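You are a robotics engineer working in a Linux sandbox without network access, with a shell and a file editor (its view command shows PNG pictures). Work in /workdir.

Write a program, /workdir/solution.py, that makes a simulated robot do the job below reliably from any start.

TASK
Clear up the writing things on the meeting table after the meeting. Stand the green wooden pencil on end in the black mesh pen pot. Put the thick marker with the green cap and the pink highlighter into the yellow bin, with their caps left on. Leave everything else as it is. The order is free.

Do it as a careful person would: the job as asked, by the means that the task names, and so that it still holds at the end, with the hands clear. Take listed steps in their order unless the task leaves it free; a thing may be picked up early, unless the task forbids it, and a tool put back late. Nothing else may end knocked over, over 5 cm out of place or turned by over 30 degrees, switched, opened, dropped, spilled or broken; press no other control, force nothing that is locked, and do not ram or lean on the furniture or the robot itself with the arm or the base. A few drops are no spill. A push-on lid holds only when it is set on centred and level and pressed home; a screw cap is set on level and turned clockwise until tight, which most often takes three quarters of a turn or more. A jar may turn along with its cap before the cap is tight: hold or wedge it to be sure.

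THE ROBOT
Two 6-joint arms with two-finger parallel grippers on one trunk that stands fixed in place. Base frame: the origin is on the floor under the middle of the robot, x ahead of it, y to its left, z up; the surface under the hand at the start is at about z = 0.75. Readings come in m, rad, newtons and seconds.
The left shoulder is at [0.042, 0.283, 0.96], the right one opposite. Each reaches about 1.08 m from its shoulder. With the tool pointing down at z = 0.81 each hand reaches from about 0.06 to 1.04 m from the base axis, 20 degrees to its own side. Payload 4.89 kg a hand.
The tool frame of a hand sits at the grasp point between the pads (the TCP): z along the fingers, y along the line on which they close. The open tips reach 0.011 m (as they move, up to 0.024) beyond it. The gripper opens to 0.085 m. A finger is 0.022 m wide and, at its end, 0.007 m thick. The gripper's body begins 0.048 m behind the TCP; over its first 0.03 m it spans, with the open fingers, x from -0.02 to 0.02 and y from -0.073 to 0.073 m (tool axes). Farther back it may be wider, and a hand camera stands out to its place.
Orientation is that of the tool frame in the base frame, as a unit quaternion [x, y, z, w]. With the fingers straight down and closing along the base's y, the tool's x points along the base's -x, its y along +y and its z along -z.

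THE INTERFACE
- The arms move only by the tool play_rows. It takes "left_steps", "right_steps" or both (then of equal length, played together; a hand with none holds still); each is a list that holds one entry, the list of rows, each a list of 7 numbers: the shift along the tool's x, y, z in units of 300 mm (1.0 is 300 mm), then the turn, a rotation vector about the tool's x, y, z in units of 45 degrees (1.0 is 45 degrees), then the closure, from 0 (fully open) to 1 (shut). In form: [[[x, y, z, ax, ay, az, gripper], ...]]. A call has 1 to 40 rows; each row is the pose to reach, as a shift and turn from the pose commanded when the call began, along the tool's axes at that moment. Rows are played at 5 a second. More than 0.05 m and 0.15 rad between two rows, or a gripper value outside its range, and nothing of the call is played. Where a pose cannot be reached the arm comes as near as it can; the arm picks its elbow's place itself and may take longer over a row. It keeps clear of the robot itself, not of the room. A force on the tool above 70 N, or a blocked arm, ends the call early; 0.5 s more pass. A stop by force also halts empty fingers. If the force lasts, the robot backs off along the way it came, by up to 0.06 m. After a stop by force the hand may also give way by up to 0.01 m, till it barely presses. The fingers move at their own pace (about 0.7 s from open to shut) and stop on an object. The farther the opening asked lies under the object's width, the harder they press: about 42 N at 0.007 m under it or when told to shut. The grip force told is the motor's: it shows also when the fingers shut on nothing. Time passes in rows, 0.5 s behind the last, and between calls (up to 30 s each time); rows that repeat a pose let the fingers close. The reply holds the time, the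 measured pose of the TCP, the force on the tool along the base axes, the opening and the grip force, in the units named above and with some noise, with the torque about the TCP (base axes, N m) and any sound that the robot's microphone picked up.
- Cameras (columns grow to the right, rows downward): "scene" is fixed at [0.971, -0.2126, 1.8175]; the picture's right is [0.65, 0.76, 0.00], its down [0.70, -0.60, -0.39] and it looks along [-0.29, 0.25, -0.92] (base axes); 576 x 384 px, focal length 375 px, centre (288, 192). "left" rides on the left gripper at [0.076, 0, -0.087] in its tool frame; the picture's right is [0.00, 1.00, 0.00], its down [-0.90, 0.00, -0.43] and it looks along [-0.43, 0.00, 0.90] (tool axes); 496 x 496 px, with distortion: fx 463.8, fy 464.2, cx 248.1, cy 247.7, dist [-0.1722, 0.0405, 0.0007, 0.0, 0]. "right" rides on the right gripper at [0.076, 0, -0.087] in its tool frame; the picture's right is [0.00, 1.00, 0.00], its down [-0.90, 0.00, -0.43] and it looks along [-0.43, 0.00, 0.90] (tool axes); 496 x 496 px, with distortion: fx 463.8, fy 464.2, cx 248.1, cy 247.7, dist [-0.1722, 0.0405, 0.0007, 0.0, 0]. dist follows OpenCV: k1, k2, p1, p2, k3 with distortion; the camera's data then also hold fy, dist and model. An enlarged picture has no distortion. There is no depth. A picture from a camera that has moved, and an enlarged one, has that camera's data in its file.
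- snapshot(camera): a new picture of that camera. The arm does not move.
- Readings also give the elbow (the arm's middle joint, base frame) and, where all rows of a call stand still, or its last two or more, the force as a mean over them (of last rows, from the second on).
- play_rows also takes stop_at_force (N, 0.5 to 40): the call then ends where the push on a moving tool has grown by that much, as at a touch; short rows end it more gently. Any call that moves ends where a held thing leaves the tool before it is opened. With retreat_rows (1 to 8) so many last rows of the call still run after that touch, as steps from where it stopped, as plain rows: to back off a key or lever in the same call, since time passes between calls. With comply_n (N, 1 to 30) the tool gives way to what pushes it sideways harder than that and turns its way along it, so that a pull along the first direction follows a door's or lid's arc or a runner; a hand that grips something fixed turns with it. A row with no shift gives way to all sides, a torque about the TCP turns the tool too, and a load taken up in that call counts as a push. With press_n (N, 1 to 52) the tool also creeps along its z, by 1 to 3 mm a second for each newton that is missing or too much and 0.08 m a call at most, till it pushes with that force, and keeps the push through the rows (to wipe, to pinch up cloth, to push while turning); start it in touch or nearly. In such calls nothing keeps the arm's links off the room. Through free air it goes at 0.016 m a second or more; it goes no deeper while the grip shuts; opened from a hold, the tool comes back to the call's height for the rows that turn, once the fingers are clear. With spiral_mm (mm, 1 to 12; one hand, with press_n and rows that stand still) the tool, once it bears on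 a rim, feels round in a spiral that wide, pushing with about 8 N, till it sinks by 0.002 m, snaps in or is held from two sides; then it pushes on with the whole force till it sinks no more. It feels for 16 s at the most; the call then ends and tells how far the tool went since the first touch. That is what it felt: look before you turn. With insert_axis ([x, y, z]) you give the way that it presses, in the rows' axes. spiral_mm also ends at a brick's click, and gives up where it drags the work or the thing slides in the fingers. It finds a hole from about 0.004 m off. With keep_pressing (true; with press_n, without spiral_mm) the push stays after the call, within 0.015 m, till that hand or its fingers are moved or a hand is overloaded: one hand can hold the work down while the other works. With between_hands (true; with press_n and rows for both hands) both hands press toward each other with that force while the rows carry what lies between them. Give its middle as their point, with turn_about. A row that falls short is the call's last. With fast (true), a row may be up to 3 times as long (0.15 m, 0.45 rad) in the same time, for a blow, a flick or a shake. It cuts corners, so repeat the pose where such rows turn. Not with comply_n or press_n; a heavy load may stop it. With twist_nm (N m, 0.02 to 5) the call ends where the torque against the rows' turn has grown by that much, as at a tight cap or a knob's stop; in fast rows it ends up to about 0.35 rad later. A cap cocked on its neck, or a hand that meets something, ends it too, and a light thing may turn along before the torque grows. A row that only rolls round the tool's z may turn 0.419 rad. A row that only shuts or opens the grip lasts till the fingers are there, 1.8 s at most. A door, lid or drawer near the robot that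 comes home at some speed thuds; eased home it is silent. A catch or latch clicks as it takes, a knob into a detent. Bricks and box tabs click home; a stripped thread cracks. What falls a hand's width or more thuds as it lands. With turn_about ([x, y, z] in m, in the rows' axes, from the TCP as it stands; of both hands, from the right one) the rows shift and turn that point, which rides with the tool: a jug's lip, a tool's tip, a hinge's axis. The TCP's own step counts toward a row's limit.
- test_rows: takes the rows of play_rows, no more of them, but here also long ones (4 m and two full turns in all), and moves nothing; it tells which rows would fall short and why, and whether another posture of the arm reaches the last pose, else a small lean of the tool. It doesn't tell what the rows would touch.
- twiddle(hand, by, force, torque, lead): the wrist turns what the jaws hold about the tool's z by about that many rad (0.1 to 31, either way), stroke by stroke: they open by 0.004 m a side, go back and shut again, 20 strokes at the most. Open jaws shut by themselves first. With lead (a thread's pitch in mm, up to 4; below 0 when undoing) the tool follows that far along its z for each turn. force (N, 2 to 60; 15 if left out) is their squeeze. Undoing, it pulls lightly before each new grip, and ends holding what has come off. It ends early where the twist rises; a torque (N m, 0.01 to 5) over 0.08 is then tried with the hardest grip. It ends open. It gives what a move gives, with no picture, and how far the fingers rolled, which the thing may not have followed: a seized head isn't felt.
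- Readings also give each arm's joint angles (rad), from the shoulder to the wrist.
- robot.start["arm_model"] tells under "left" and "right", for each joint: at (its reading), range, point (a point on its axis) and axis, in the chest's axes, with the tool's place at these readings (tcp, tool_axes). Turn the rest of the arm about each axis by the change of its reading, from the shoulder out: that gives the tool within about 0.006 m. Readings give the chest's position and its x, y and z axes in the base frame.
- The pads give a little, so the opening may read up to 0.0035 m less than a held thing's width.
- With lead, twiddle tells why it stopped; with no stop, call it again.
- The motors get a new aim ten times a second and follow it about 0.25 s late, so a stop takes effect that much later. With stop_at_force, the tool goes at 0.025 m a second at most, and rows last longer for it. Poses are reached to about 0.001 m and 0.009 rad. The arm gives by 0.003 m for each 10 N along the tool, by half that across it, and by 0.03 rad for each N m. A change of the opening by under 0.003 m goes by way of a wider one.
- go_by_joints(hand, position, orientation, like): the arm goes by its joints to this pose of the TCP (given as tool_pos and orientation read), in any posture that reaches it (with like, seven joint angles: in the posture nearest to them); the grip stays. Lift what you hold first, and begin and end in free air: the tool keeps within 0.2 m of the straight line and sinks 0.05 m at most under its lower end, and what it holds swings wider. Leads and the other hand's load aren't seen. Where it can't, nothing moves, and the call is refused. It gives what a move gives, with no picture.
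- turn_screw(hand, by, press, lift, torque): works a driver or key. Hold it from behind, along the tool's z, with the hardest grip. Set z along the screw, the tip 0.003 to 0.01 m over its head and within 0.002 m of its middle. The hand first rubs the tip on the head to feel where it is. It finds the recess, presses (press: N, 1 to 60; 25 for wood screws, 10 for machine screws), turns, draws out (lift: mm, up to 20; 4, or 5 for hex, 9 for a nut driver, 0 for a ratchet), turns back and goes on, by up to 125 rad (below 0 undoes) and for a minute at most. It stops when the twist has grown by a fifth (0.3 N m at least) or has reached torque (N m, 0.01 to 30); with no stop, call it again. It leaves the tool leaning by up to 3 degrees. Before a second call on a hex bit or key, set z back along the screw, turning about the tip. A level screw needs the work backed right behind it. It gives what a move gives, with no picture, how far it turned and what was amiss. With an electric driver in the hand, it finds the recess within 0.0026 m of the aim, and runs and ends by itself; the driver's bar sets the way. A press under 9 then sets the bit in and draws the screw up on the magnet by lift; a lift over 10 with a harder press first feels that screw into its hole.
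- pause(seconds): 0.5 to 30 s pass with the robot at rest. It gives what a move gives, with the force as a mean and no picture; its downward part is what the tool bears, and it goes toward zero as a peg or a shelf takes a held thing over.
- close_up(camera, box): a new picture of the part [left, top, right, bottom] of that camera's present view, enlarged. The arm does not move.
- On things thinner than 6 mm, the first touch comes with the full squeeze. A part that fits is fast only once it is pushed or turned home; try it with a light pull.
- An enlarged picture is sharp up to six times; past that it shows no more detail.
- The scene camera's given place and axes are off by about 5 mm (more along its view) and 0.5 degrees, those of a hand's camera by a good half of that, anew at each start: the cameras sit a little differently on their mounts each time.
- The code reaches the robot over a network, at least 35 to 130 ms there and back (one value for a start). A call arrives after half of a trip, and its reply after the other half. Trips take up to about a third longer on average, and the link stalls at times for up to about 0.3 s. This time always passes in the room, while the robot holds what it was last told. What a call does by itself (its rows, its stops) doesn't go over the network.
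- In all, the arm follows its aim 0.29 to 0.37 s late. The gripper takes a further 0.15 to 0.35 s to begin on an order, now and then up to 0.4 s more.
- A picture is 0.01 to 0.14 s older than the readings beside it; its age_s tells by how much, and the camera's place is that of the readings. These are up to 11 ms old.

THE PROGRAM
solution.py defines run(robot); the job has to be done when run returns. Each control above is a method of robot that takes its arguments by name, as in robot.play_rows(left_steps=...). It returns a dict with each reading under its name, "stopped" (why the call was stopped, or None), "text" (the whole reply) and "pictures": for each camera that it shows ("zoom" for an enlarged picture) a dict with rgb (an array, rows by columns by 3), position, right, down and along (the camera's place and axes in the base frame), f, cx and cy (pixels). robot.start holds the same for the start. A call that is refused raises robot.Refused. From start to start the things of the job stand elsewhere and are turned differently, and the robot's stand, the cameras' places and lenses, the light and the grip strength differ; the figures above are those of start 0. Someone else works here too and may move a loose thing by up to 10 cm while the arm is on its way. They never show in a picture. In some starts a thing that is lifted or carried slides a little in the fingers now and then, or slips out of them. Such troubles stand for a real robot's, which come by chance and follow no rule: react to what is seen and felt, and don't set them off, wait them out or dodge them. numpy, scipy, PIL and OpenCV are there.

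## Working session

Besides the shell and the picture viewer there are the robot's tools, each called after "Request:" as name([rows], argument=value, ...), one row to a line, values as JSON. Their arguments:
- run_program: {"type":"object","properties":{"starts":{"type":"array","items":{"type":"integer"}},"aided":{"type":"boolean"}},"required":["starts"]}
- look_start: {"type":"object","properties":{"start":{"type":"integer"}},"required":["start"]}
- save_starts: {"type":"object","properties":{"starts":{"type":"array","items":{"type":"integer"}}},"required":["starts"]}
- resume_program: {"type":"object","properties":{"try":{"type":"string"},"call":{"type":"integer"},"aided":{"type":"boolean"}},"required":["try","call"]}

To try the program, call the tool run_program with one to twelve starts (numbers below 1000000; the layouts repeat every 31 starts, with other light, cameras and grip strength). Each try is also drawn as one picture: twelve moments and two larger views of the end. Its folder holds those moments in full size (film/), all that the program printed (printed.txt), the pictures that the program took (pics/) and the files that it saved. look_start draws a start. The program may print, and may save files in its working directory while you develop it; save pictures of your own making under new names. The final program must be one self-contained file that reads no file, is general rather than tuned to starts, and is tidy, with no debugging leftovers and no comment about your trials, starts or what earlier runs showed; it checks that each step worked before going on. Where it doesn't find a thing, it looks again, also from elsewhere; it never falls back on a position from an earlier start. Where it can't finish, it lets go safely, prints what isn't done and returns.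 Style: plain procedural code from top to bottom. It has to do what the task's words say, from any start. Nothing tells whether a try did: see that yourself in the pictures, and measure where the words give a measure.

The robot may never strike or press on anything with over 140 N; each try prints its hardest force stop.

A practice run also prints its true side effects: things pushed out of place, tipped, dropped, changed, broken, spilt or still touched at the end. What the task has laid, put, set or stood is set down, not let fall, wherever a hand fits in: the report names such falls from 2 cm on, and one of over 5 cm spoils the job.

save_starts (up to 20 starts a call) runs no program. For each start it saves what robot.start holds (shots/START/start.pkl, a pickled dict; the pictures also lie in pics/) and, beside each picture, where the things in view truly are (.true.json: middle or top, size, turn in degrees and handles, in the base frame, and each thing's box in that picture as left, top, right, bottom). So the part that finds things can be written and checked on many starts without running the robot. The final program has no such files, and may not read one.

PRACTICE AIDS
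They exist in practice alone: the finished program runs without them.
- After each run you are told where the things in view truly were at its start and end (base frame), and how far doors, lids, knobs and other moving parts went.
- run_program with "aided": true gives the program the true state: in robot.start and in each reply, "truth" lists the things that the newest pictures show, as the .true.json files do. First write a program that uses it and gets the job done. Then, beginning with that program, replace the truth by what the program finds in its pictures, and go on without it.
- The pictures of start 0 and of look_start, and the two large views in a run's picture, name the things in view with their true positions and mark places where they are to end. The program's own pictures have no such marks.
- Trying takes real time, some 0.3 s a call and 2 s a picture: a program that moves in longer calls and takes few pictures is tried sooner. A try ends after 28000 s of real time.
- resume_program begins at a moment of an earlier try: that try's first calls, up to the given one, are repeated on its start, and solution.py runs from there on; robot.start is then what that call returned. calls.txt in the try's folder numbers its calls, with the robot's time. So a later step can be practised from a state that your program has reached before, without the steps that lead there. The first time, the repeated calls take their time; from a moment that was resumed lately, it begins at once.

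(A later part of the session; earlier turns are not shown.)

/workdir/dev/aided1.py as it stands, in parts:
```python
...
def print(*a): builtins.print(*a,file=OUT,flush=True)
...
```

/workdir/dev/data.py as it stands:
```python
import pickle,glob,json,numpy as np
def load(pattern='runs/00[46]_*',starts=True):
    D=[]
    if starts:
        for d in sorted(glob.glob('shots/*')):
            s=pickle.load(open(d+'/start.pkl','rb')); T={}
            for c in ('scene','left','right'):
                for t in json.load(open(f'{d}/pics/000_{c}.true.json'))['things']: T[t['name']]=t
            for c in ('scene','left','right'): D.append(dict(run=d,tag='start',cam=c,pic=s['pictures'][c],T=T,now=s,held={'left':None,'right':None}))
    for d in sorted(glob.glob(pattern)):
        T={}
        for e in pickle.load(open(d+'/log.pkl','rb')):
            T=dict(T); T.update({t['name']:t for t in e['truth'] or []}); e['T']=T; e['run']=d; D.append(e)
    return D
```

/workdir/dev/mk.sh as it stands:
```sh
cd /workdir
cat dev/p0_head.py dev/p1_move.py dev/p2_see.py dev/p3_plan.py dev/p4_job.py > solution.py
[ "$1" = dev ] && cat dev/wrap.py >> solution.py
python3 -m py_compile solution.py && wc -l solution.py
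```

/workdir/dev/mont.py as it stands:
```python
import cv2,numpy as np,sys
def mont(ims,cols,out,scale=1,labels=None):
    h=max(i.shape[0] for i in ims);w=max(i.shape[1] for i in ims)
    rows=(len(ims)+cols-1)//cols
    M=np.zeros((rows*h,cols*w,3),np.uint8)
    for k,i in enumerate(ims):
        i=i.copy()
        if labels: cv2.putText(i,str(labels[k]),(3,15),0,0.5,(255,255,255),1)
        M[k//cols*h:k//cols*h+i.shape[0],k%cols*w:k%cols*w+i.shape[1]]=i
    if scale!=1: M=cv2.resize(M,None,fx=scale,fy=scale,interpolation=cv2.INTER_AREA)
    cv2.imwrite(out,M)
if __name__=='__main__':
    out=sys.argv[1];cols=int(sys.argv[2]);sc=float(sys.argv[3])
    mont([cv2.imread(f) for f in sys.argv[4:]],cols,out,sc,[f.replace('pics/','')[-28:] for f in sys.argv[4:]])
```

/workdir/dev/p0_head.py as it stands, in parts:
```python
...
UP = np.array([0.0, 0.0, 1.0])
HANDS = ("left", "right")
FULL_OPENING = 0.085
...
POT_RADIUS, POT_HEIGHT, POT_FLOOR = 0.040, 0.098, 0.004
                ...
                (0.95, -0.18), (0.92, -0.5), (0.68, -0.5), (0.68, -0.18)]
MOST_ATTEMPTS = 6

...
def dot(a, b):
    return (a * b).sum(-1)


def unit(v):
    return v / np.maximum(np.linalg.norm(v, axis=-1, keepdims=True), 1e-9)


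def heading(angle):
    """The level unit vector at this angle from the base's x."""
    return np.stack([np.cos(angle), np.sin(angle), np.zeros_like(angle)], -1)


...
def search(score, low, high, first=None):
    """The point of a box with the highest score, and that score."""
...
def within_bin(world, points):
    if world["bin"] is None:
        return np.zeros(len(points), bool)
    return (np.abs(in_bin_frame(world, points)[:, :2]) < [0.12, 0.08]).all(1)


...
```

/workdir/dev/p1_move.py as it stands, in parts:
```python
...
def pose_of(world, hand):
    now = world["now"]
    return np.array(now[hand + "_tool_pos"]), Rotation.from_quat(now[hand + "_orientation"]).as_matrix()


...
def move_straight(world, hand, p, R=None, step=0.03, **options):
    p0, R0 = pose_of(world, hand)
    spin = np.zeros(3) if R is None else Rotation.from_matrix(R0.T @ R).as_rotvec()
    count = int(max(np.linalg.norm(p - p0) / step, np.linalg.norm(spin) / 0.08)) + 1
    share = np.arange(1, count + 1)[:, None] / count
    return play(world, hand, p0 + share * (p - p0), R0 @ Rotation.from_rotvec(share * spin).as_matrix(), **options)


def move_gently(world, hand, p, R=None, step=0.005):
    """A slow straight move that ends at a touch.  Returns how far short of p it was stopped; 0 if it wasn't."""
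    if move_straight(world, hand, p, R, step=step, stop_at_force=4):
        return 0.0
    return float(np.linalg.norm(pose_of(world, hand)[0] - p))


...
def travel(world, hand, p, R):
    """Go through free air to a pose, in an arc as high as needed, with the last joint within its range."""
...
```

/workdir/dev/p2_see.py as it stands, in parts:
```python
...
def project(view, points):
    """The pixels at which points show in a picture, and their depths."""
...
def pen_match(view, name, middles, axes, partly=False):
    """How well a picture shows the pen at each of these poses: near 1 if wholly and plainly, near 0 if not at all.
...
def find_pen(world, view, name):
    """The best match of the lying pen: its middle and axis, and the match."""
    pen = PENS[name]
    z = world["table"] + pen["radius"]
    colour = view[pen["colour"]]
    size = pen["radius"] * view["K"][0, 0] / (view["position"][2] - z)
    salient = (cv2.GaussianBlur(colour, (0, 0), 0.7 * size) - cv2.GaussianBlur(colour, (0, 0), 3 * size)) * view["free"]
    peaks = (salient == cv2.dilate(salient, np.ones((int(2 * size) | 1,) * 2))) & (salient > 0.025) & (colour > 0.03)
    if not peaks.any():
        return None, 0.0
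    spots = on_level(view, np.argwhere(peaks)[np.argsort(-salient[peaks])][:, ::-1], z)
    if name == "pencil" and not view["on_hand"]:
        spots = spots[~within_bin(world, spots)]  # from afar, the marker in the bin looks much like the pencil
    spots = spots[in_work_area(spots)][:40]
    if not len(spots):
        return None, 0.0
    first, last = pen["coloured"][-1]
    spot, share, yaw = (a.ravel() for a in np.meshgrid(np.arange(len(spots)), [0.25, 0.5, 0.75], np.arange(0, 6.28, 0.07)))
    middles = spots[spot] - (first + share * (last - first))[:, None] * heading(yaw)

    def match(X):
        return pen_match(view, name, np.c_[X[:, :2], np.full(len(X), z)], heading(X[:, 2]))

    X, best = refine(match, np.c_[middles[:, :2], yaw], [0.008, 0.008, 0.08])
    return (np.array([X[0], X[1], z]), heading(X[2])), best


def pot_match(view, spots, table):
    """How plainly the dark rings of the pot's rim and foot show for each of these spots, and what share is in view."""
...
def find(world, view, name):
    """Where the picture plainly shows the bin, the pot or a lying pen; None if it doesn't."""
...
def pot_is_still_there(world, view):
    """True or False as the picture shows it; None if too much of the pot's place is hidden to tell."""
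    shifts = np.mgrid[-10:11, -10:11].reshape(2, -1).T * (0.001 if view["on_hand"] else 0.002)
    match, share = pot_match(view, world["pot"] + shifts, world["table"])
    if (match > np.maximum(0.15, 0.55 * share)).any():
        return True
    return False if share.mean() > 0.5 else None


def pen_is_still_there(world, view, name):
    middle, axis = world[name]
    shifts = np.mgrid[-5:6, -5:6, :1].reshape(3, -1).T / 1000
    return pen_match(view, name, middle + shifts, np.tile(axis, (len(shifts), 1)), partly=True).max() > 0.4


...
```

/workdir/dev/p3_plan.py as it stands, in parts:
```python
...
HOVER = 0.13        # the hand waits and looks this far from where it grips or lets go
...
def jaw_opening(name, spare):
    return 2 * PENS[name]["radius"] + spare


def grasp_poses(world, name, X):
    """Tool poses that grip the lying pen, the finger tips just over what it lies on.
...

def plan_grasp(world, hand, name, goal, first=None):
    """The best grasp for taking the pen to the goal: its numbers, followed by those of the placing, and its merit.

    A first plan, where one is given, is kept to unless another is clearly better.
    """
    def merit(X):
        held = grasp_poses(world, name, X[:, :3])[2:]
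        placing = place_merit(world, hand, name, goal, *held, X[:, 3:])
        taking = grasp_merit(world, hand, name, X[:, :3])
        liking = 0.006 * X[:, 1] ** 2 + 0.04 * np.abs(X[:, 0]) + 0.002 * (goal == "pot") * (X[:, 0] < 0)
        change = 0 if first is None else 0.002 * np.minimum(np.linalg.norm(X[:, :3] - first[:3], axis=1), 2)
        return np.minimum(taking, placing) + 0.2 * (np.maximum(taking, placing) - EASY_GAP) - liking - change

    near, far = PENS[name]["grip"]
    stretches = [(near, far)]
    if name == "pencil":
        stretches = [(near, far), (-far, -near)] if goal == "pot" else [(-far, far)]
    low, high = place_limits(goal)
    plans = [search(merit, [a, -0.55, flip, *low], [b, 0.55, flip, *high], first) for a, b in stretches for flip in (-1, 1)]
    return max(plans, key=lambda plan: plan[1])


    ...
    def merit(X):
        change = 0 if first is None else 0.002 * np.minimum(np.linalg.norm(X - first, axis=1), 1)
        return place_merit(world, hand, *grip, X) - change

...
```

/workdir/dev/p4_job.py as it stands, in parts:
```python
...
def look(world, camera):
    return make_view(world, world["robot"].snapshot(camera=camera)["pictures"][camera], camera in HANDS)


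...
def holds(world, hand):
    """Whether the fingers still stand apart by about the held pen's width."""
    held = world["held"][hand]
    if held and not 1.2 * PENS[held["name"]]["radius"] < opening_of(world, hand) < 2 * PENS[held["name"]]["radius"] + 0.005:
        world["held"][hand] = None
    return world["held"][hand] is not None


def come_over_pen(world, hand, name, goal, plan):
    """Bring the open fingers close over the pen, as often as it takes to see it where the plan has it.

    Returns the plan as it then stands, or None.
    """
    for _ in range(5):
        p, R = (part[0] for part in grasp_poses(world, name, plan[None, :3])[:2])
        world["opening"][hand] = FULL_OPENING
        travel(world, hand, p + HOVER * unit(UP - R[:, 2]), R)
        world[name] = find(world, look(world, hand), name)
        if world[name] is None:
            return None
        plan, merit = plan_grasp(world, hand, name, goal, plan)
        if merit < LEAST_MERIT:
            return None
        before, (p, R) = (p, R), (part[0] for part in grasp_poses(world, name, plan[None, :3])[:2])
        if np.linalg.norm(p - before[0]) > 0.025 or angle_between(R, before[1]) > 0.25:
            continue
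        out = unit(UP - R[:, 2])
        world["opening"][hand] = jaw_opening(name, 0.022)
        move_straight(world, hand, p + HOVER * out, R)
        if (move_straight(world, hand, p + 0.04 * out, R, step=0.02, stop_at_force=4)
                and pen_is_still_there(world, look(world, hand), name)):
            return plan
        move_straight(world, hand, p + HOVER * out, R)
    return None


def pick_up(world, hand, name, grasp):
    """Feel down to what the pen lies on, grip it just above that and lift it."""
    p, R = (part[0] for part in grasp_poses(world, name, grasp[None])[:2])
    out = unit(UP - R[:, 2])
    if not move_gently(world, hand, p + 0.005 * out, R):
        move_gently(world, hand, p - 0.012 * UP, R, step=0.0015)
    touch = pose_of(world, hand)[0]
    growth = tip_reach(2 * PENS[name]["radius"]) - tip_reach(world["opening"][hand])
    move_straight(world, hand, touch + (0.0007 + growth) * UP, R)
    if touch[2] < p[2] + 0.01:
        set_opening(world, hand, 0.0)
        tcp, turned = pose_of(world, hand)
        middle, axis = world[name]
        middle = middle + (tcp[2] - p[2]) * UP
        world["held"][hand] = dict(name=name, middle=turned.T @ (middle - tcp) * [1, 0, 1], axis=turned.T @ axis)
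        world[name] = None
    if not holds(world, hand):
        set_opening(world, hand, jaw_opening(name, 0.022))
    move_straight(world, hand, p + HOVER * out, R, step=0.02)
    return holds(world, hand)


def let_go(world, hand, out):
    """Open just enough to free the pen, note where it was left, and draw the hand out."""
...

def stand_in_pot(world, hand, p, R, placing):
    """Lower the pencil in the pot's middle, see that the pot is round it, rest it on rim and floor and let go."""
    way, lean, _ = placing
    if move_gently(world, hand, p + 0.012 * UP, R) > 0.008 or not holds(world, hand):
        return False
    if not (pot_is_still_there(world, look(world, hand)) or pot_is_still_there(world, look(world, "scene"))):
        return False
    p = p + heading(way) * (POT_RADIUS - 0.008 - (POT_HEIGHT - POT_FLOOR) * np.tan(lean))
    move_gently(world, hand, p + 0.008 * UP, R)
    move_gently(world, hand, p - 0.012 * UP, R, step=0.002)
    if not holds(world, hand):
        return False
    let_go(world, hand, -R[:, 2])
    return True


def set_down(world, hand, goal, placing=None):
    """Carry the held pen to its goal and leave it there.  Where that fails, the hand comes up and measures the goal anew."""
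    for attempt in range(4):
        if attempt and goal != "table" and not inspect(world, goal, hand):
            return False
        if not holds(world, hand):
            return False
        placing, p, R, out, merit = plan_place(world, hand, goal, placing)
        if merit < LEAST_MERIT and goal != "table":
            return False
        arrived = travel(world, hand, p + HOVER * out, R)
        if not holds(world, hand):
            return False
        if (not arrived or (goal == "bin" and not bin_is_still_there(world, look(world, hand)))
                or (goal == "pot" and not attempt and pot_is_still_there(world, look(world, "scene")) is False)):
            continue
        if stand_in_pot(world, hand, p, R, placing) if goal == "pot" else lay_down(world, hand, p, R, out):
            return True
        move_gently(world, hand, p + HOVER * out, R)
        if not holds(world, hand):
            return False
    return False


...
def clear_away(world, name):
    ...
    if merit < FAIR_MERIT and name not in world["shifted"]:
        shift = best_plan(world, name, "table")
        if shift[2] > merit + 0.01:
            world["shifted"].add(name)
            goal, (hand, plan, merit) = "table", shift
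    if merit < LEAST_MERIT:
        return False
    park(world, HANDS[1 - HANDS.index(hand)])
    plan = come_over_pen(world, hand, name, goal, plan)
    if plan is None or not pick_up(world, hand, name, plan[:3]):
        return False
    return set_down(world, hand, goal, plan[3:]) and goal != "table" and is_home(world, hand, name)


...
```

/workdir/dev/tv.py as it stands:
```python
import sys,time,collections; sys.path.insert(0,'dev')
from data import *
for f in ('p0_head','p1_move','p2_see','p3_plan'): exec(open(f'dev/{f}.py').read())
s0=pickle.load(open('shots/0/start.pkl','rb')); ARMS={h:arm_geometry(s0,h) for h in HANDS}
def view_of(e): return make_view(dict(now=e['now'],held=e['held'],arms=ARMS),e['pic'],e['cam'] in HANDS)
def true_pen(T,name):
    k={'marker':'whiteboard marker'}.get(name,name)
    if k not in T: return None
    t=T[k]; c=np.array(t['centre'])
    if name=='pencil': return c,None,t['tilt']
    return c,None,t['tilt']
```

Request:
run_program(starts=[31,34,36,37,38,39], aided=true)

```text
start 31: the program ran to its end; ended at 236 s after 84 calls; force stops 0; side effects: none; picture: runs/009_start31/film.png
truly, at the start (base frame, m): whiteboard marker middle [0.819, 0.332, 0.759], turned -70.0 degrees; parts bin middle [0.948, 0.079, 0.805], turned 138.0 degrees; pencil middle [0.7, -0.031, 0.754], turned -70.0 degrees; pen pot middle [0.706, -0.221, 0.799], turned 44.0 degrees; highlighter middle [0.719, 0.172, 0.759], turned -70.0 degrees; highlighter cap middle [0.743, 0.123, 0.759], turned -70.0 degrees; marker cap middle [0.843, 0.283, 0.759], turned -70.0 degrees
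truly, at the end (base frame, m): whiteboard marker middle [0.969, 0.058, 0.764], turned 90.0 degrees; parts bin middle [0.947, 0.083, 0.805], turned 138.0 degrees; pencil middle [0.737, -0.21, 0.84], turned 23.0 degrees; pen pot middle [0.708, -0.22, 0.799], turned 44.0 degrees; highlighter middle [0.962, 0.081, 0.777], turned -90.0 degrees
truly, parts that move: cable box lid turns from 0 (shut) to 105 (open) degrees: -0 at the start, -0 to -0 on the way, -0 at the end

start 34: the program ran to its end; ended at 297 s after 95 calls; force stops 0; side effects: none; picture: runs/009_start34/film.png
truly, at the start (base frame, m): whiteboard marker middle [0.819, 0.282, 0.759], turned -70.0 degrees; parts bin middle [0.981, 0.014, 0.805], turned -89.0 degrees; pencil middle [0.7, -0.081, 0.754], turned -70.0 degrees; pen pot middle [0.812, -0.047, 0.799], turned 75.0 degrees; highlighter middle [0.719, 0.122, 0.759], turned -70.0 degrees
truly, at the end (base frame, m): whiteboard marker middle [1.034, 0.026, 0.765], turned 174.0 degrees; parts bin middle [0.981, 0.014, 0.805], turned -89.0 degrees; pen pot middle [0.812, -0.047, 0.799], turned 75.0 degrees; highlighter middle [0.982, 0.024, 0.765], turned 170.0 degrees
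truly, parts that move: cable box lid turns from 0 (shut) to 105 (open) degrees: -0 at the start, -0 to -0 on the way, -0 at the end

start 36: the program ran to its end; ended at 396 s after 123 calls; force stops 0; side effects: none; picture: runs/009_start36/film.png
truly, at the start (base frame, m): whiteboard marker middle [0.869, 0.282, 0.759], turned -70.0 degrees; parts bin middle [1.002, -0.06, 0.805], turned -11.0 degrees; pencil middle [0.75, -0.081, 0.754], turned -70.0 degrees; pen pot middle [0.888, -0.286, 0.799], turned 46.0 degrees; highlighter middle [0.769, 0.122, 0.759], turned -70.0 degrees; highlighter cap middle [0.793, 0.073, 0.759], turned -70.0 degrees
truly, at the end (base frame, m): whiteboard marker middle [1.034, -0.058, 0.764], turned 30.0 degrees; parts bin middle [1.002, -0.06, 0.805], turned -11.0 degrees; pencil middle [0.905, -0.261, 0.84], turned 50.0 degrees; pen pot middle [0.888, -0.286, 0.799], turned 46.0 degrees; highlighter middle [1.013, -0.065, 0.778], turned 30.0 degrees
truly, parts that move: cable box lid turns from 0 (shut) to 105 (open) degrees: -0 at the start, -0 to -0 on the way, -0 at the end

start 37: the program ran to its end; ended at 261 s after 87 calls; force stops 0; side effects: none; picture: runs/009_start37/film.png
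truly, at the start (base frame, m): whiteboard marker middle [0.819, 0.232, 0.759], turned -70.0 degrees; parts bin middle [0.945, -0.047, 0.805], turned -148.0 degrees; pencil middle [0.7, -0.131, 0.754], turned -70.0 degrees; pen pot middle [0.716, -0.398, 0.799], turned -153.0 degrees; highlighter middle [0.719, 0.072, 0.759], turned -70.0 degrees
truly, at the end (base frame, m): whiteboard marker middle [0.95, -0.067, 0.765], turned 163.0 degrees; parts bin middle [0.945, -0.047, 0.805], turned -148.0 degrees; pencil middle [0.744, -0.386, 0.84], turned 26.0 degrees; pen pot middle [0.716, -0.398, 0.799], turned -153.0 degrees; highlighter middle [0.926, -0.07, 0.765], turned -13.0 degrees
truly, parts that move: cable box lid turns from 0 (shut) to 105 (open) degrees: -0 at the start, -0 to -0 on the way, -0 at the end

start 38: the program ran to its end; ended at 261 s after 87 calls; force stops 0; side effects: none; picture: runs/009_start38/film.png
truly, at the start (base frame, m): whiteboard marker middle [0.819, 0.282, 0.759], turned -70.0 degrees; parts bin middle [0.922, -0.001, 0.805], turned 149.0 degrees; pencil middle [0.7, -0.081, 0.754], turned -70.0 degrees; pen pot middle [0.698, -0.398, 0.799], turned -45.0 degrees; highlighter middle [0.719, 0.122, 0.759], turned -70.0 degrees; highlighter cap middle [0.743, 0.073, 0.759], turned -70.0 degrees
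truly, at the end (base frame, m): whiteboard marker middle [0.922, 0.001, 0.765], turned 105.0 degrees; parts bin middle [0.921, 0.004, 0.805], turned 149.0 degrees; pencil middle [0.678, -0.375, 0.84], turned 134.0 degrees; pen pot middle [0.698, -0.398, 0.799], turned -45.0 degrees; highlighter middle [0.893, 0.016, 0.765], turned 106.0 degrees
truly, parts that move: cable box lid turns from 0 (shut) to 105 (open) degrees: -0 at the start, -0 to -0 on the way, -0 at the end

start 39: the program ran to its end; ended at 262 s after 86 calls; force stops 0; side effects: none; picture: runs/009_start39/film.png
truly, at the start (base frame, m): whiteboard marker middle [0.819, 0.282, 0.759], turned -70.0 degrees; parts bin middle [0.937, 0.006, 0.805], turned 142.0 degrees; pencil middle [0.7, -0.081, 0.754], turned -70.0 degrees; pen pot middle [0.859, -0.272, 0.799], turned -11.0 degrees; highlighter middle [0.719, 0.122, 0.759], turned -70.0 degrees; highlighter cap middle [0.743, 0.073, 0.759], turned -70.0 degrees
truly, at the end (base frame, m): whiteboard marker middle [0.951, -0.004, 0.765], turned 96.0 degrees; parts bin middle [0.936, 0.011, 0.805], turned 141.0 degrees; pencil middle [0.873, -0.282, 0.827], turned -154.0 degrees; pen pot middle [0.859, -0.272, 0.799], turned -11.0 degrees; highlighter middle [0.919, 0.019, 0.765], turned 102.0 degrees
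truly, parts that move: cable box lid turns from 0 (shut) to 105 (open) degrees: -0 at the start, -0 to -0 on the way, -0 at the end
```

```bash
cd /workdir && cat > dev/sum.py <<'E'
import sys,re,pickle,numpy as np
for d in sys.argv[1:]:
    L=open(d+'/log.txt').read().splitlines(); print('==',d)
    plans=[re.sub(r'\[.*\]','',l.strip()[12:]) for l in L if '> best_plan' in l]; print('  ',' | '.join(plans))
    for i,l in enumerate(L):
        odd=False
        if l.startswith('   >') and (l.endswith('False') or l.endswith('None')): odd=True
        if 'TRUTH' in l:
            v=[np.array(eval(x)) for x in re.findall(r'\[[^\]]*\]',l)]; odd=np.linalg.norm(v[0]-v[1])>0.007
        if 'INHAND' in l:
            al=float(re.search(r'along (\S+)',l)[1]); off=np.array(re.search(r'\[(.*)\]',l)[1].split(),float); t,m=map(float,re.search(r'tilt (\S+) model (\S+)',l).groups())
            odd=abs(al)>10 or np.abs(off).max()>3 or abs(min(t,180-t)-m)>3
        if 'stopped' in l and not any(k in l for k in('move_gently<pick_up','move_gently<lay_down','move_gently<stand_in_pot')): odd=True
        if 'Traceback' in l or 'Error' in l or 'sound' in l: odd=True
        if odd: print('    ',i,l.strip()[:230])
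    T={}
    for e in pickle.load(open(d+'/log.pkl','rb')): T.update({t['name']:t for t in e['truth'] or []})
    if 'pencil' in T:
        print('   END pencil off pot %.3f z %.3f tilt %s'%(np.linalg.norm(np.subtract(T['pencil']['centre'],T['pen pot']['centre'])[:2]),T['pencil']['centre'][2],T['pencil']['tilt']),'| pens z',T['whiteboard marker']['centre'][2],T['highlighter']['centre'][2])
E
python3 dev/sum.py runs/009_*
```

```text
== runs/009_start31
   marker bin = (left, , 0.0170) | highlighter bin = (left, , 0.0166) | pencil pot = (right, , 0.0131)
     137 > pot_is_still_there = None
   END pencil off pot 0.031 z 0.840 tilt 8 | pens z 0.764 0.777
== runs/009_start34
   marker bin = (left, , 0.0022) | highlighter bin = (left, , 0.0009) | pencil pot = (right, , 0.0131)
   END pencil off pot 0.031 z 0.840 tilt 9 | pens z 0.765 0.765
== runs/009_start36
   marker bin = (left, , -0.0081) | marker table = (left, , 0.0173) | marker bin = (right, , 0.0082) | highlighter bin = (right, , 0.0072) | pencil pot = (right, , 0.0131)
     40 > clear_away marker = False
     215 > inspect pencil = None
   END pencil off pot 0.030 z 0.840 tilt 9 | pens z 0.764 0.778
== runs/009_start37
   marker bin = (left, , 0.0068) | highlighter bin = (right, , 0.0115) | pencil pot = (right, , 0.0131)
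     139 > pot_is_still_there = None
   END pencil off pot 0.030 z 0.840 tilt 8 | pens z 0.765 0.765
== runs/009_start38
   marker bin = (left, , 0.0169) | highlighter bin = (left, , 0.0090) | pencil pot = (right, , 0.0131)
   END pencil off pot 0.030 z 0.840 tilt 9 | pens z 0.765 0.765
== runs/009_start39
   marker bin = (left, , 0.0169) | highlighter bin = (left, , 0.0131) | pencil pot = (right, , 0.0131)
     134 INHAND pencil along -11.6 off [-0.4  0.5 -0.6] tilt 8 model 8
     138 INHAND pencil along -12.0 off [0.1 0.8 0.1] tilt 8 model 8
     139 > pot_is_still_there = None
     141 INHAND pencil along -12.0 off [0.1 0.8 0.1] tilt 8 model 8
   END pencil off pot 0.017 z 0.827 tilt 35 | pens z 0.765 0.765
```

View /workdir/runs/009_start34/film.png

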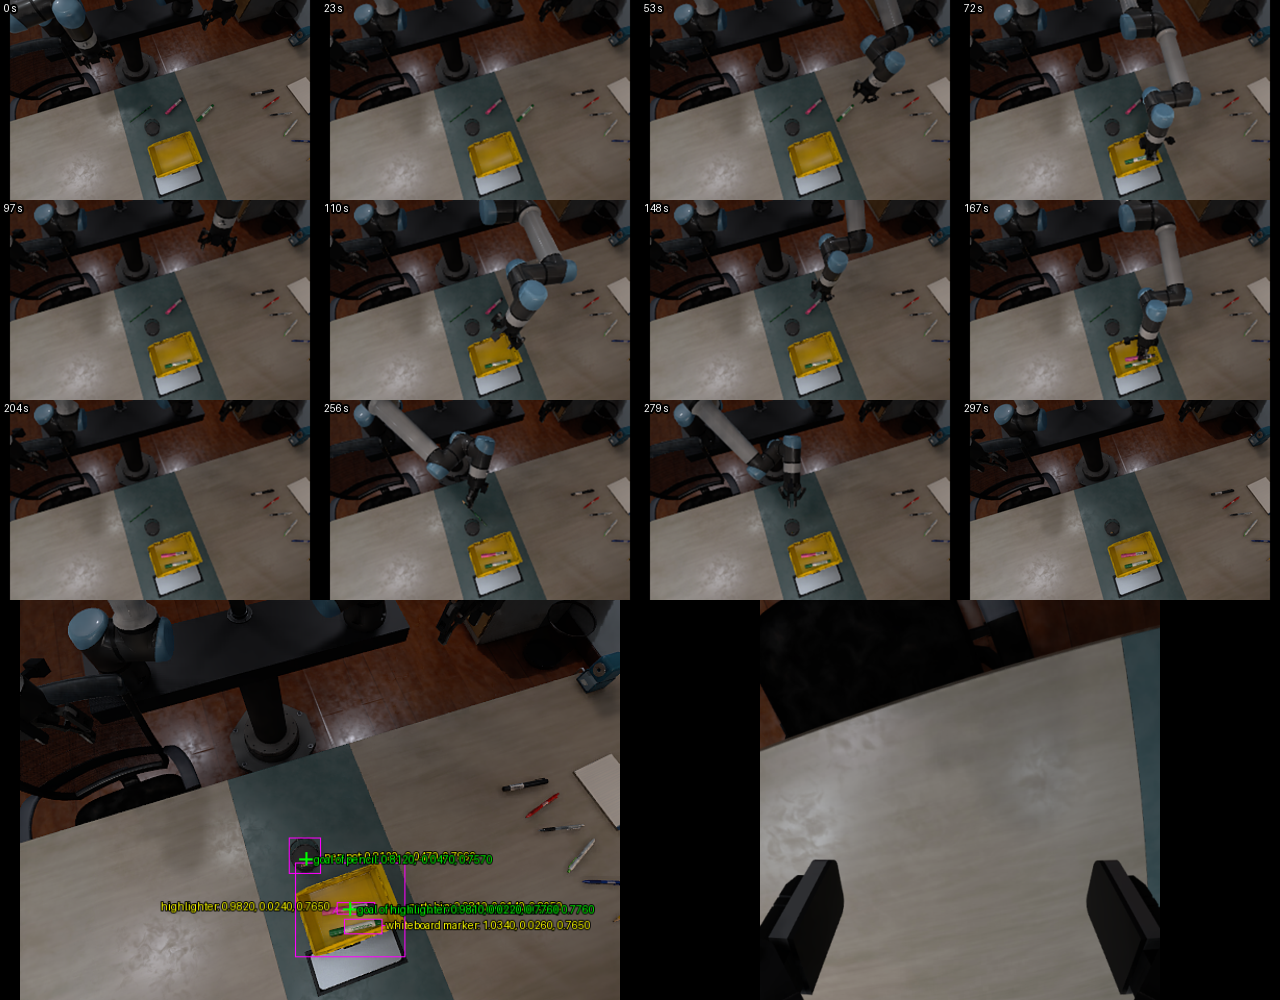

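```bash
cd /workdir && sed -n 108,160p runs/009_start39/log.txt | cut -c1-200; sed -n 205,232p runs/009_start36/log.txt | cut -c1-170
```

```text
54 t 180.9 r travel<inspect 15 [0.8496, -0.286, 1.0558] F [-0.4, -0.2, -0.4] o 0.0853 
55 SNAP right inspect
   > find_pot = ([0.86, -0.275], 0.7417)
   > inspect pot = {..}
56 t 184.1 r travel<inspect 10 [0.7116, -0.0851, 1.011] F [-0.6, -0.2, -0.2] o 0.0853 
57 SNAP right inspect
   > find_pen pencil = (([0.7, -0.082, 0.754], [-0.351, 0.936, 0.0]), 0.8610)
   > inspect pencil = {..}
   > best_plan pencil pot = (right, [0.037, 0.55, 1.0, -0.915, 0.14, -0.007], 0.0131)
58 t 199.4 r travel<come_over_pen 25 [0.6706, -0.0068, 0.9013] F [0.1, 0.4, 0.3] o 0.0853 
59 SNAP right come_over_pen
   > find_pen pencil = (([0.695, -0.071, 0.754], [-0.342, 0.94, 0.0]), 0.6577)
60 t 205.3 r come_over_pen 1 [0.6662, 0.005, 0.9018] F [0.8, -0.2, 0.1] o 0.0302 
61 t 209.6 r come_over_pen 5 [0.6749, -0.0178, 0.8153] F [-0.6, 0.9, -0.1] o 0.0302 
62 SNAP right come_over_pen
   > pen_is_still_there pencil = True
   > come_over_pen right pencil pot = [0.037, 0.55, 1.0, -0.936, 0.14, -0.004]
63 t 211.7 r move_gently<pick_up 7 [0.68, -0.0272, 0.782] F [-1.0, 0.7, 0.2] o 0.0302 
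64 t 213.7 r move_gently<pick_up 12 [0.6792, -0.027, 0.7757] F [0.0, 0.4, 0.3] o 0.0302 stopped in row 7 (right hand): the force on the tool changed by as much as was asked; the commanded pose now l
65 t 214.5 r pick_up 1 [0.6791, -0.0272, 0.7769] F [0.5, 0.7, -0.2] o 0.0302 
66 t 216.6 r set_opening<pick_up 4 [0.6791, -0.0271, 0.7769] F [0.3, -0.4, 0.5] o 0.0082 
67 t 218.7 r pick_up 7 [0.6671, 0.005, 0.9028] F [0.4, -0.2, -0.3] o 0.0082 
   > pick_up right pencil = True
   > plan_place right pot = ([-0.936, 0.14, -0.004], [0.858, -0.271, 0.889], [[0.377, -0.808, 0.452], [-0.519, -0.589, -0.619], [0.767, -0.001, -0.642]], [0.0, 0.0, 1.0], 0.0164)
68 t 225.2 r travel<set_down 27 [0.7774, -0.1558, 1.0092] F [0.0, -0.5, 1.2] o 0.0082 
69 t 230.3 r travel<set_down 22 [0.858, -0.2717, 1.0169] F [-0.2, 0.0, -0.1] o 0.0082 
70 SNAP scene set_down
      INHAND pencil along -11.6 off [-0.4  0.5 -0.6] tilt 8 model 8
   > pot_is_still_there = True
71 t 235.9 r move_gently<stand_in_pot<set_down 24 [0.8566, -0.2715, 0.9013] F [0.3, 0.0, -0.5] o 0.0082 
72 SNAP right stand_in_pot<set_down
      INHAND pencil along -12.0 off [0.1 0.8 0.1] tilt 8 model 8
   > pot_is_still_there = None
73 SNAP scene stand_in_pot<set_down
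      INHAND pencil along -12.0 off [0.1 0.8 0.1] tilt 8 model 8
   > pot_is_still_there = True
74 t 237.7 r move_gently<stand_in_pot<set_down 4 [0.8657, -0.2826, 0.8984] F [1.0, -1.2, 0.8] o 0.0082 stopped in row 4 (right hand): the force on the tool changed by as much as was asked; the command
75 t 238.9 r move_gently<stand_in_pot<set_down 12 [0.8658, -0.2826, 0.8983] F [1.2, -0.1, 0.3] o 0.0082 stopped in row 3 (right hand): the force on the tool changed by as much as was asked; the comman
76 t 240.8 r set_opening<let_go<stand_in_pot<set_down 4 [0.8655, -0.2821, 0.8983] F [0.2, 1.0, -0.7] o 0.0171 
77 t 246.6 r move_gently<let_go<stand_in_pot<set_down 26 [0.807, -0.2014, 0.9814] F [0.5, 0.1, 0.0] o 0.0171 
   > set_down right pot = True
78 t 249.4 r travel<inspect<is_home 10 [0.8489, -0.2588, 1.0549] F [0.4, 1.5, 0.6] o 0.0853 
79 SNAP right inspect<is_home
   > find_pot = ([0.862, -0.27], 0.8848)
   > inspect pot right = {..}
80 t 251.5 r travel<is_home 4 [0.9044, -0.2214, 1.1146] F [0.6, 0.4, 0.0] o 0.0853 
81 SNAP right is_home
82 t 253.5 r travel<is_home 6 [0.7866, -0.2983, 1.1139] F [0.4, 0.5, 0.2] o 0.0853 
83 SNAP right is_home
   > find_standing_pencil = ([0.875, -0.28, 0.824], [0.393, -0.432, 0.812])
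   > is_home right pencil = True
   > clear_away pencil = True
84 t 259.9 r travel<park<survey 26 [0.5458, -0.4025, 1.1547] F [0.1, -0.7, 0.3] o 0.0853 
   > find_pen pencil = (([1.008, -0.019, 0.754], [-0.502, 0.865, 0.0]), 0.3433)
110 t 365.4 r travel<inspect 15 [0.8684, -0.2962, 1.0568] F [0.3, 0.1, 0.9] o 0.085 
111 SNAP right inspect
   > find_pot = ([0.885, -0.285], 0.7464)
   > inspect pot = {..}
112 t 372.7 r travel<inspect 29 [0.9574, -0.0565, 1.0006] F [0.7, 0.2, -1.0] o 0.085 
113 SNAP right inspect
   > find_pen pencil = (([1.009, 0.019, 0.754], [0.472, 0.882, 0.0]), 0.0413)
114 t 379.5 r travel<park<inspect 26 [0.5072, -0.4174, 1.1608] F [0.2, -0.1, -0.6] o 0.085 
115 SNAP scene inspect
   > find_pen pencil = (([1.08, -0.14, 0.754], [0.515, -0.857, 0.0]), 0.2529)
   > inspect pencil = None
116 t 384.5 r travel<inspect<is_home 15 [0.8662, -0.2922, 1.0547] F [-0.2, -0.6, 0.3] o 0.085 
117 SNAP right inspect<is_home
   > find_pot = ([0.884, -0.285], 0.7580)
   > inspect pot right = {..}
118 t 387.8 r travel<is_home 4 [0.8509, -0.3763, 1.11] F [1.2, 0.5, -1.2] o 0.085 
119 SNAP right is_home
120 t 390.8 r travel<is_home 6 [0.8403, -0.2239, 1.1128] F [-1.1, -0.1, -0.8] o 0.085 
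121 SNAP right is_home
   > find_standing_pencil = ([0.902, -0.262, 0.839], [0.116, 0.135, 0.984])
   > is_home right pencil = True
   > clear_away pencil = True
122 t 396.0 r travel<park<survey 15 [0.5099, -0.4175, 1.1608] F [-0.6, 0.9, -0.2] o 0.085 
123 SNAP scene survey
   > find_bin = ([1.001, -0.06, 6.104], 1.0000)
   > find_pot = ([0.887, -0.286], 0.7756)
   > find_pen marker = (([1.03, -0.057, 0.758], [-0.515, 0.857, 0.0]), 0.6790)
```

```bash
cd /workdir && cat > dev/t6.py <<'E'
exec(open('dev/tv.py').read())
from mont import mont
D=load('runs/00[89]_*',False); ims=[];lab=[]
for e in D:
    if e['tag'].startswith('stand_in_pot') and e['cam'] in HANDS:
        v=view_of(e); pot=e['world']['pot']
        shifts=np.mgrid[-10:11,-10:11].reshape(2,-1).T*0.001
        m,s=pot_match(v,pot+shifts,0.75); i=m.argmax()
        fake=[]
        for d in ([0.04,0],[0,0.04],[-0.04,0],[0,-0.04],[0.07,0.07]):
            m2,s2=pot_match(v,pot+d+shifts,0.75); fake.append((round(float(m2.max()),2),round(float(s2[m2.argmax()]),2)))
        print(e['run'],round(m[i],2),round(s[i],2),shifts[i],fake)
        im=e['pic']['rgb'][...,::-1].copy()
        cs=cv2.findContours((v['free']<0.5).astype(np.uint8),cv2.RETR_LIST,cv2.CHAIN_APPROX_NONE)[0]; cv2.drawContours(im,cs,-1,(255,255,255),1)
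        u,w,_=project(v,heading(np.arange(28)*2*np.pi/28)*0.0385+[*(pot+shifts[i]),0.75+0.096])
        for a,b in zip(u,w): cv2.circle(im,(int(a),int(b)),2,(0,0,255),-1)
        ims.append(im[200:]); lab.append(e['run'])
mont(ims,4,'dev/m1.png',0.8,lab)
E
python3 dev/t6.py
```

```text
runs/008_start31 0.2 0.2 [-0.004  0.001] [(0.09, 0.21), (0.12, 0.46), (0.12, 0.34), (0.07, 0.11), (0.1, 0.73)]
runs/009_start31 0.14 0.14 [-0.001  0.003] [(0.06, 0.33), (0.11, 0.35), (0.04, 0.05), (0.06, 0.14), (0.06, 0.77)]
runs/009_start34 0.2 0.2 [ 0.001 -0.004] [(0.13, 0.41), (0.05, 0.21), (0.03, 0.04), (0.12, 0.35), (0.17, 0.78)]
runs/009_start36 0.2 0.2 [0.005 0.003] [(0.15, 0.36), (0.11, 0.38), (0.06, 0.14), (0.07, 0.11), (0.06, 0.69)]
runs/009_start37 0.15 0.15 [-0.001  0.002] [(0.1, 0.32), (0.11, 0.32), (0.03, 0.05), (0.07, 0.25), (0.03, 0.62)]
runs/009_start38 0.23 0.24 [-0.003  0.002] [(0.04, 0.16), (0.14, 0.38), (0.13, 0.34), (0.04, 0.16), (0.05, 0.5)]
runs/009_start39 0.14 0.14 [0.002 0.003] [(0.13, 0.34), (0.08, 0.14), (0.06, 0.16), (0.08, 0.38), (0.06, 0.41)]
```

View /workdir/dev/m1.png

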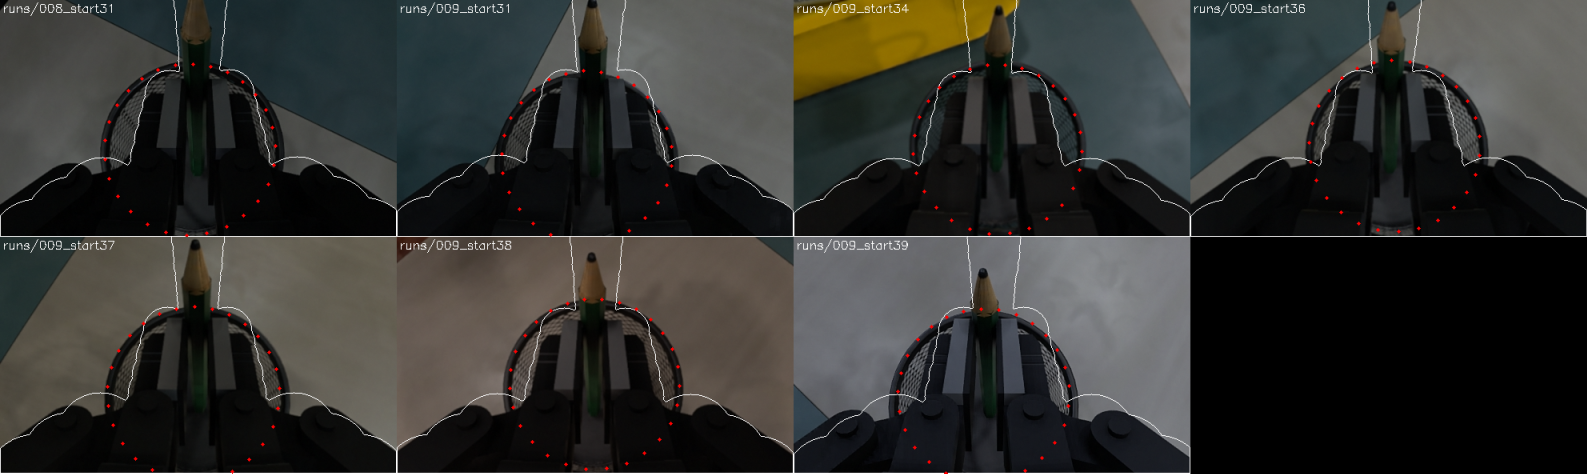

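```bash
cd /workdir && cat > dev/ed.py <<'E'
def sub(f,old,new):
    s=open(f).read(); assert s.count(old)==1,(f,old,s.count(old)); open(f,'w').write(s.replace(old,new))
def between(f,a,b,new):
    s=open(f).read(); i=s.index(a); j=s.index(b,i) if b else len(s); open(f,'w').write(s[:i]+new+s[j:])
P0,P1,P2,P3,P4=('dev/%s.py'%n for n in('p0_head','p1_move','p2_see','p3_plan','p4_job'))
E
python3 - <<'E'
exec(open('dev/ed.py').read())
sub(P2,'(match > np.maximum(0.15, 0.55 * share)).any()','(match > 0.06 + 0.4 * share).any()')
sub(P2,'''    if name == "pencil" and not view["on_hand"]:
        spots = spots[~within_bin(world, spots)]  # from afar, the marker in the bin looks much like the pencil
''','')
sub(P2,'''        return pen_match(view, name, np.c_[X[:, :2], np.full(len(X), z)], heading(X[:, 2]))
''','''        places = np.c_[X[:, :2], np.full(len(X), z)]
        # From afar, the marker in the bin looks much like the pencil.
        barred = within_bin(world, places) & (name == "pencil" and not view["on_hand"])
        return pen_match(view, name, places, heading(X[:, 2])) * ~barred
''')
sub(P3,'''def plan_grasp(world, hand, name, goal, first=None):
    """The best grasp for taking the pen to the goal: its numbers, followed by those of the placing, and its merit.

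    A first plan, where one is given, is kept to unless another is clearly better.
    """''','''def plan_grasp(world, hand, name, goal):
    """The best grasp for taking the pen to the goal: its numbers, followed by those of the placing, and its merit."""''')
sub(P3,'''        change = 0 if first is None else 0.002 * np.minimum(np.linalg.norm(X[:, :3] - first[:3], axis=1), 2)
''','')
sub(P3,' - liking - change',' - liking')
sub(P3,'[b, 0.55, flip, *high], first)','[b, 0.55, flip, *high])')
between(P4,'def come_over_pen','def pick_up','''def grasp_pose(world, name, grasp):
    """The tool's pose for a grasp, and the way out from it."""
    p, R = grasp_poses(world, name, grasp[None])[:2]
    return p[0], R[0], unit(UP - R[0, :, 2])


def come_over_pen(world, hand, name, grasp):
    """Bring the open fingers close over the pen, lined up by sight.  False if it no longer lies as planned for."""
    p, R, out = grasp_pose(world, name, grasp)
    world["opening"][hand] = FULL_OPENING
    travel(world, hand, p + HOVER * out, R)
    middle, axis = world[name]
    found = find(world, look(world, hand), name)
    if found is None or np.linalg.norm(found[0] - middle) > 0.022 or found[1] @ axis < np.cos(0.2):
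        return False
    # This slanting view tells the place across the pen well, but not that along it.
    world[name] = found[0] + found[1] * dot(middle - found[0], found[1]), found[1]
    p, R, out = grasp_pose(world, name, grasp)
    world["opening"][hand] = jaw_opening(name, 0.022)
    move_straight(world, hand, p + HOVER * out, R)
    if not move_gently(world, hand, p + 0.04 * out, R) and pen_is_still_there(world, look(world, hand), name):
        return True
    move_straight(world, hand, p + HOVER * out, R)
    return False


''')
sub(P4,'''    p, R = (part[0] for part in grasp_poses(world, name, grasp[None])[:2])
    out = unit(UP - R[:, 2])
    if not move''','''    p, R, out = grasp_pose(world, name, grasp)
    if not move''')
between(P4,'def stand_in_pot','def set_down','''def stand_in_pot(world, hand, p, R, placing):
    """Feel for the floor in the pot's middle, see that the pot is round the pencil, rest it against the rim and let go."""
    way, lean, _ = placing
    if move_gently(world, hand, p + 0.02 * UP, R) > 0.01:
        return False
    move_gently(world, hand, p - 0.02 * UP, R, step=0.002)
    floor = pose_of(world, hand)[0]
    move_straight(world, hand, floor + 0.008 * UP, R)
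    if not (holds(world, hand) and any(pot_is_still_there(world, look(world, camera)) for camera in (hand, "scene"))):
        return False
    floor += heading(way) * (POT_RADIUS - 0.007 - (POT_HEIGHT - POT_FLOOR) * np.tan(lean))
    move_gently(world, hand, floor + 0.008 * UP, R)
    move_gently(world, hand, floor - 0.006 * UP, R, step=0.002)
    if not holds(world, hand):
        return False
    let_go(world, hand, -R[:, 2])
    return True


''')
sub(P4,'''    plan = come_over_pen(world, hand, name, goal, plan)
    if plan is None or not pick_up(world, hand, name, plan[:3]):
''','''    if not (come_over_pen(world, hand, name, plan[:3]) and pick_up(world, hand, name, plan[:3])):
''')
sub(P0,'MOST_ATTEMPTS = 6','MOST_ATTEMPTS = 9')
E
bash dev/mk.sh dev
```

```text
1103 solution.py
```

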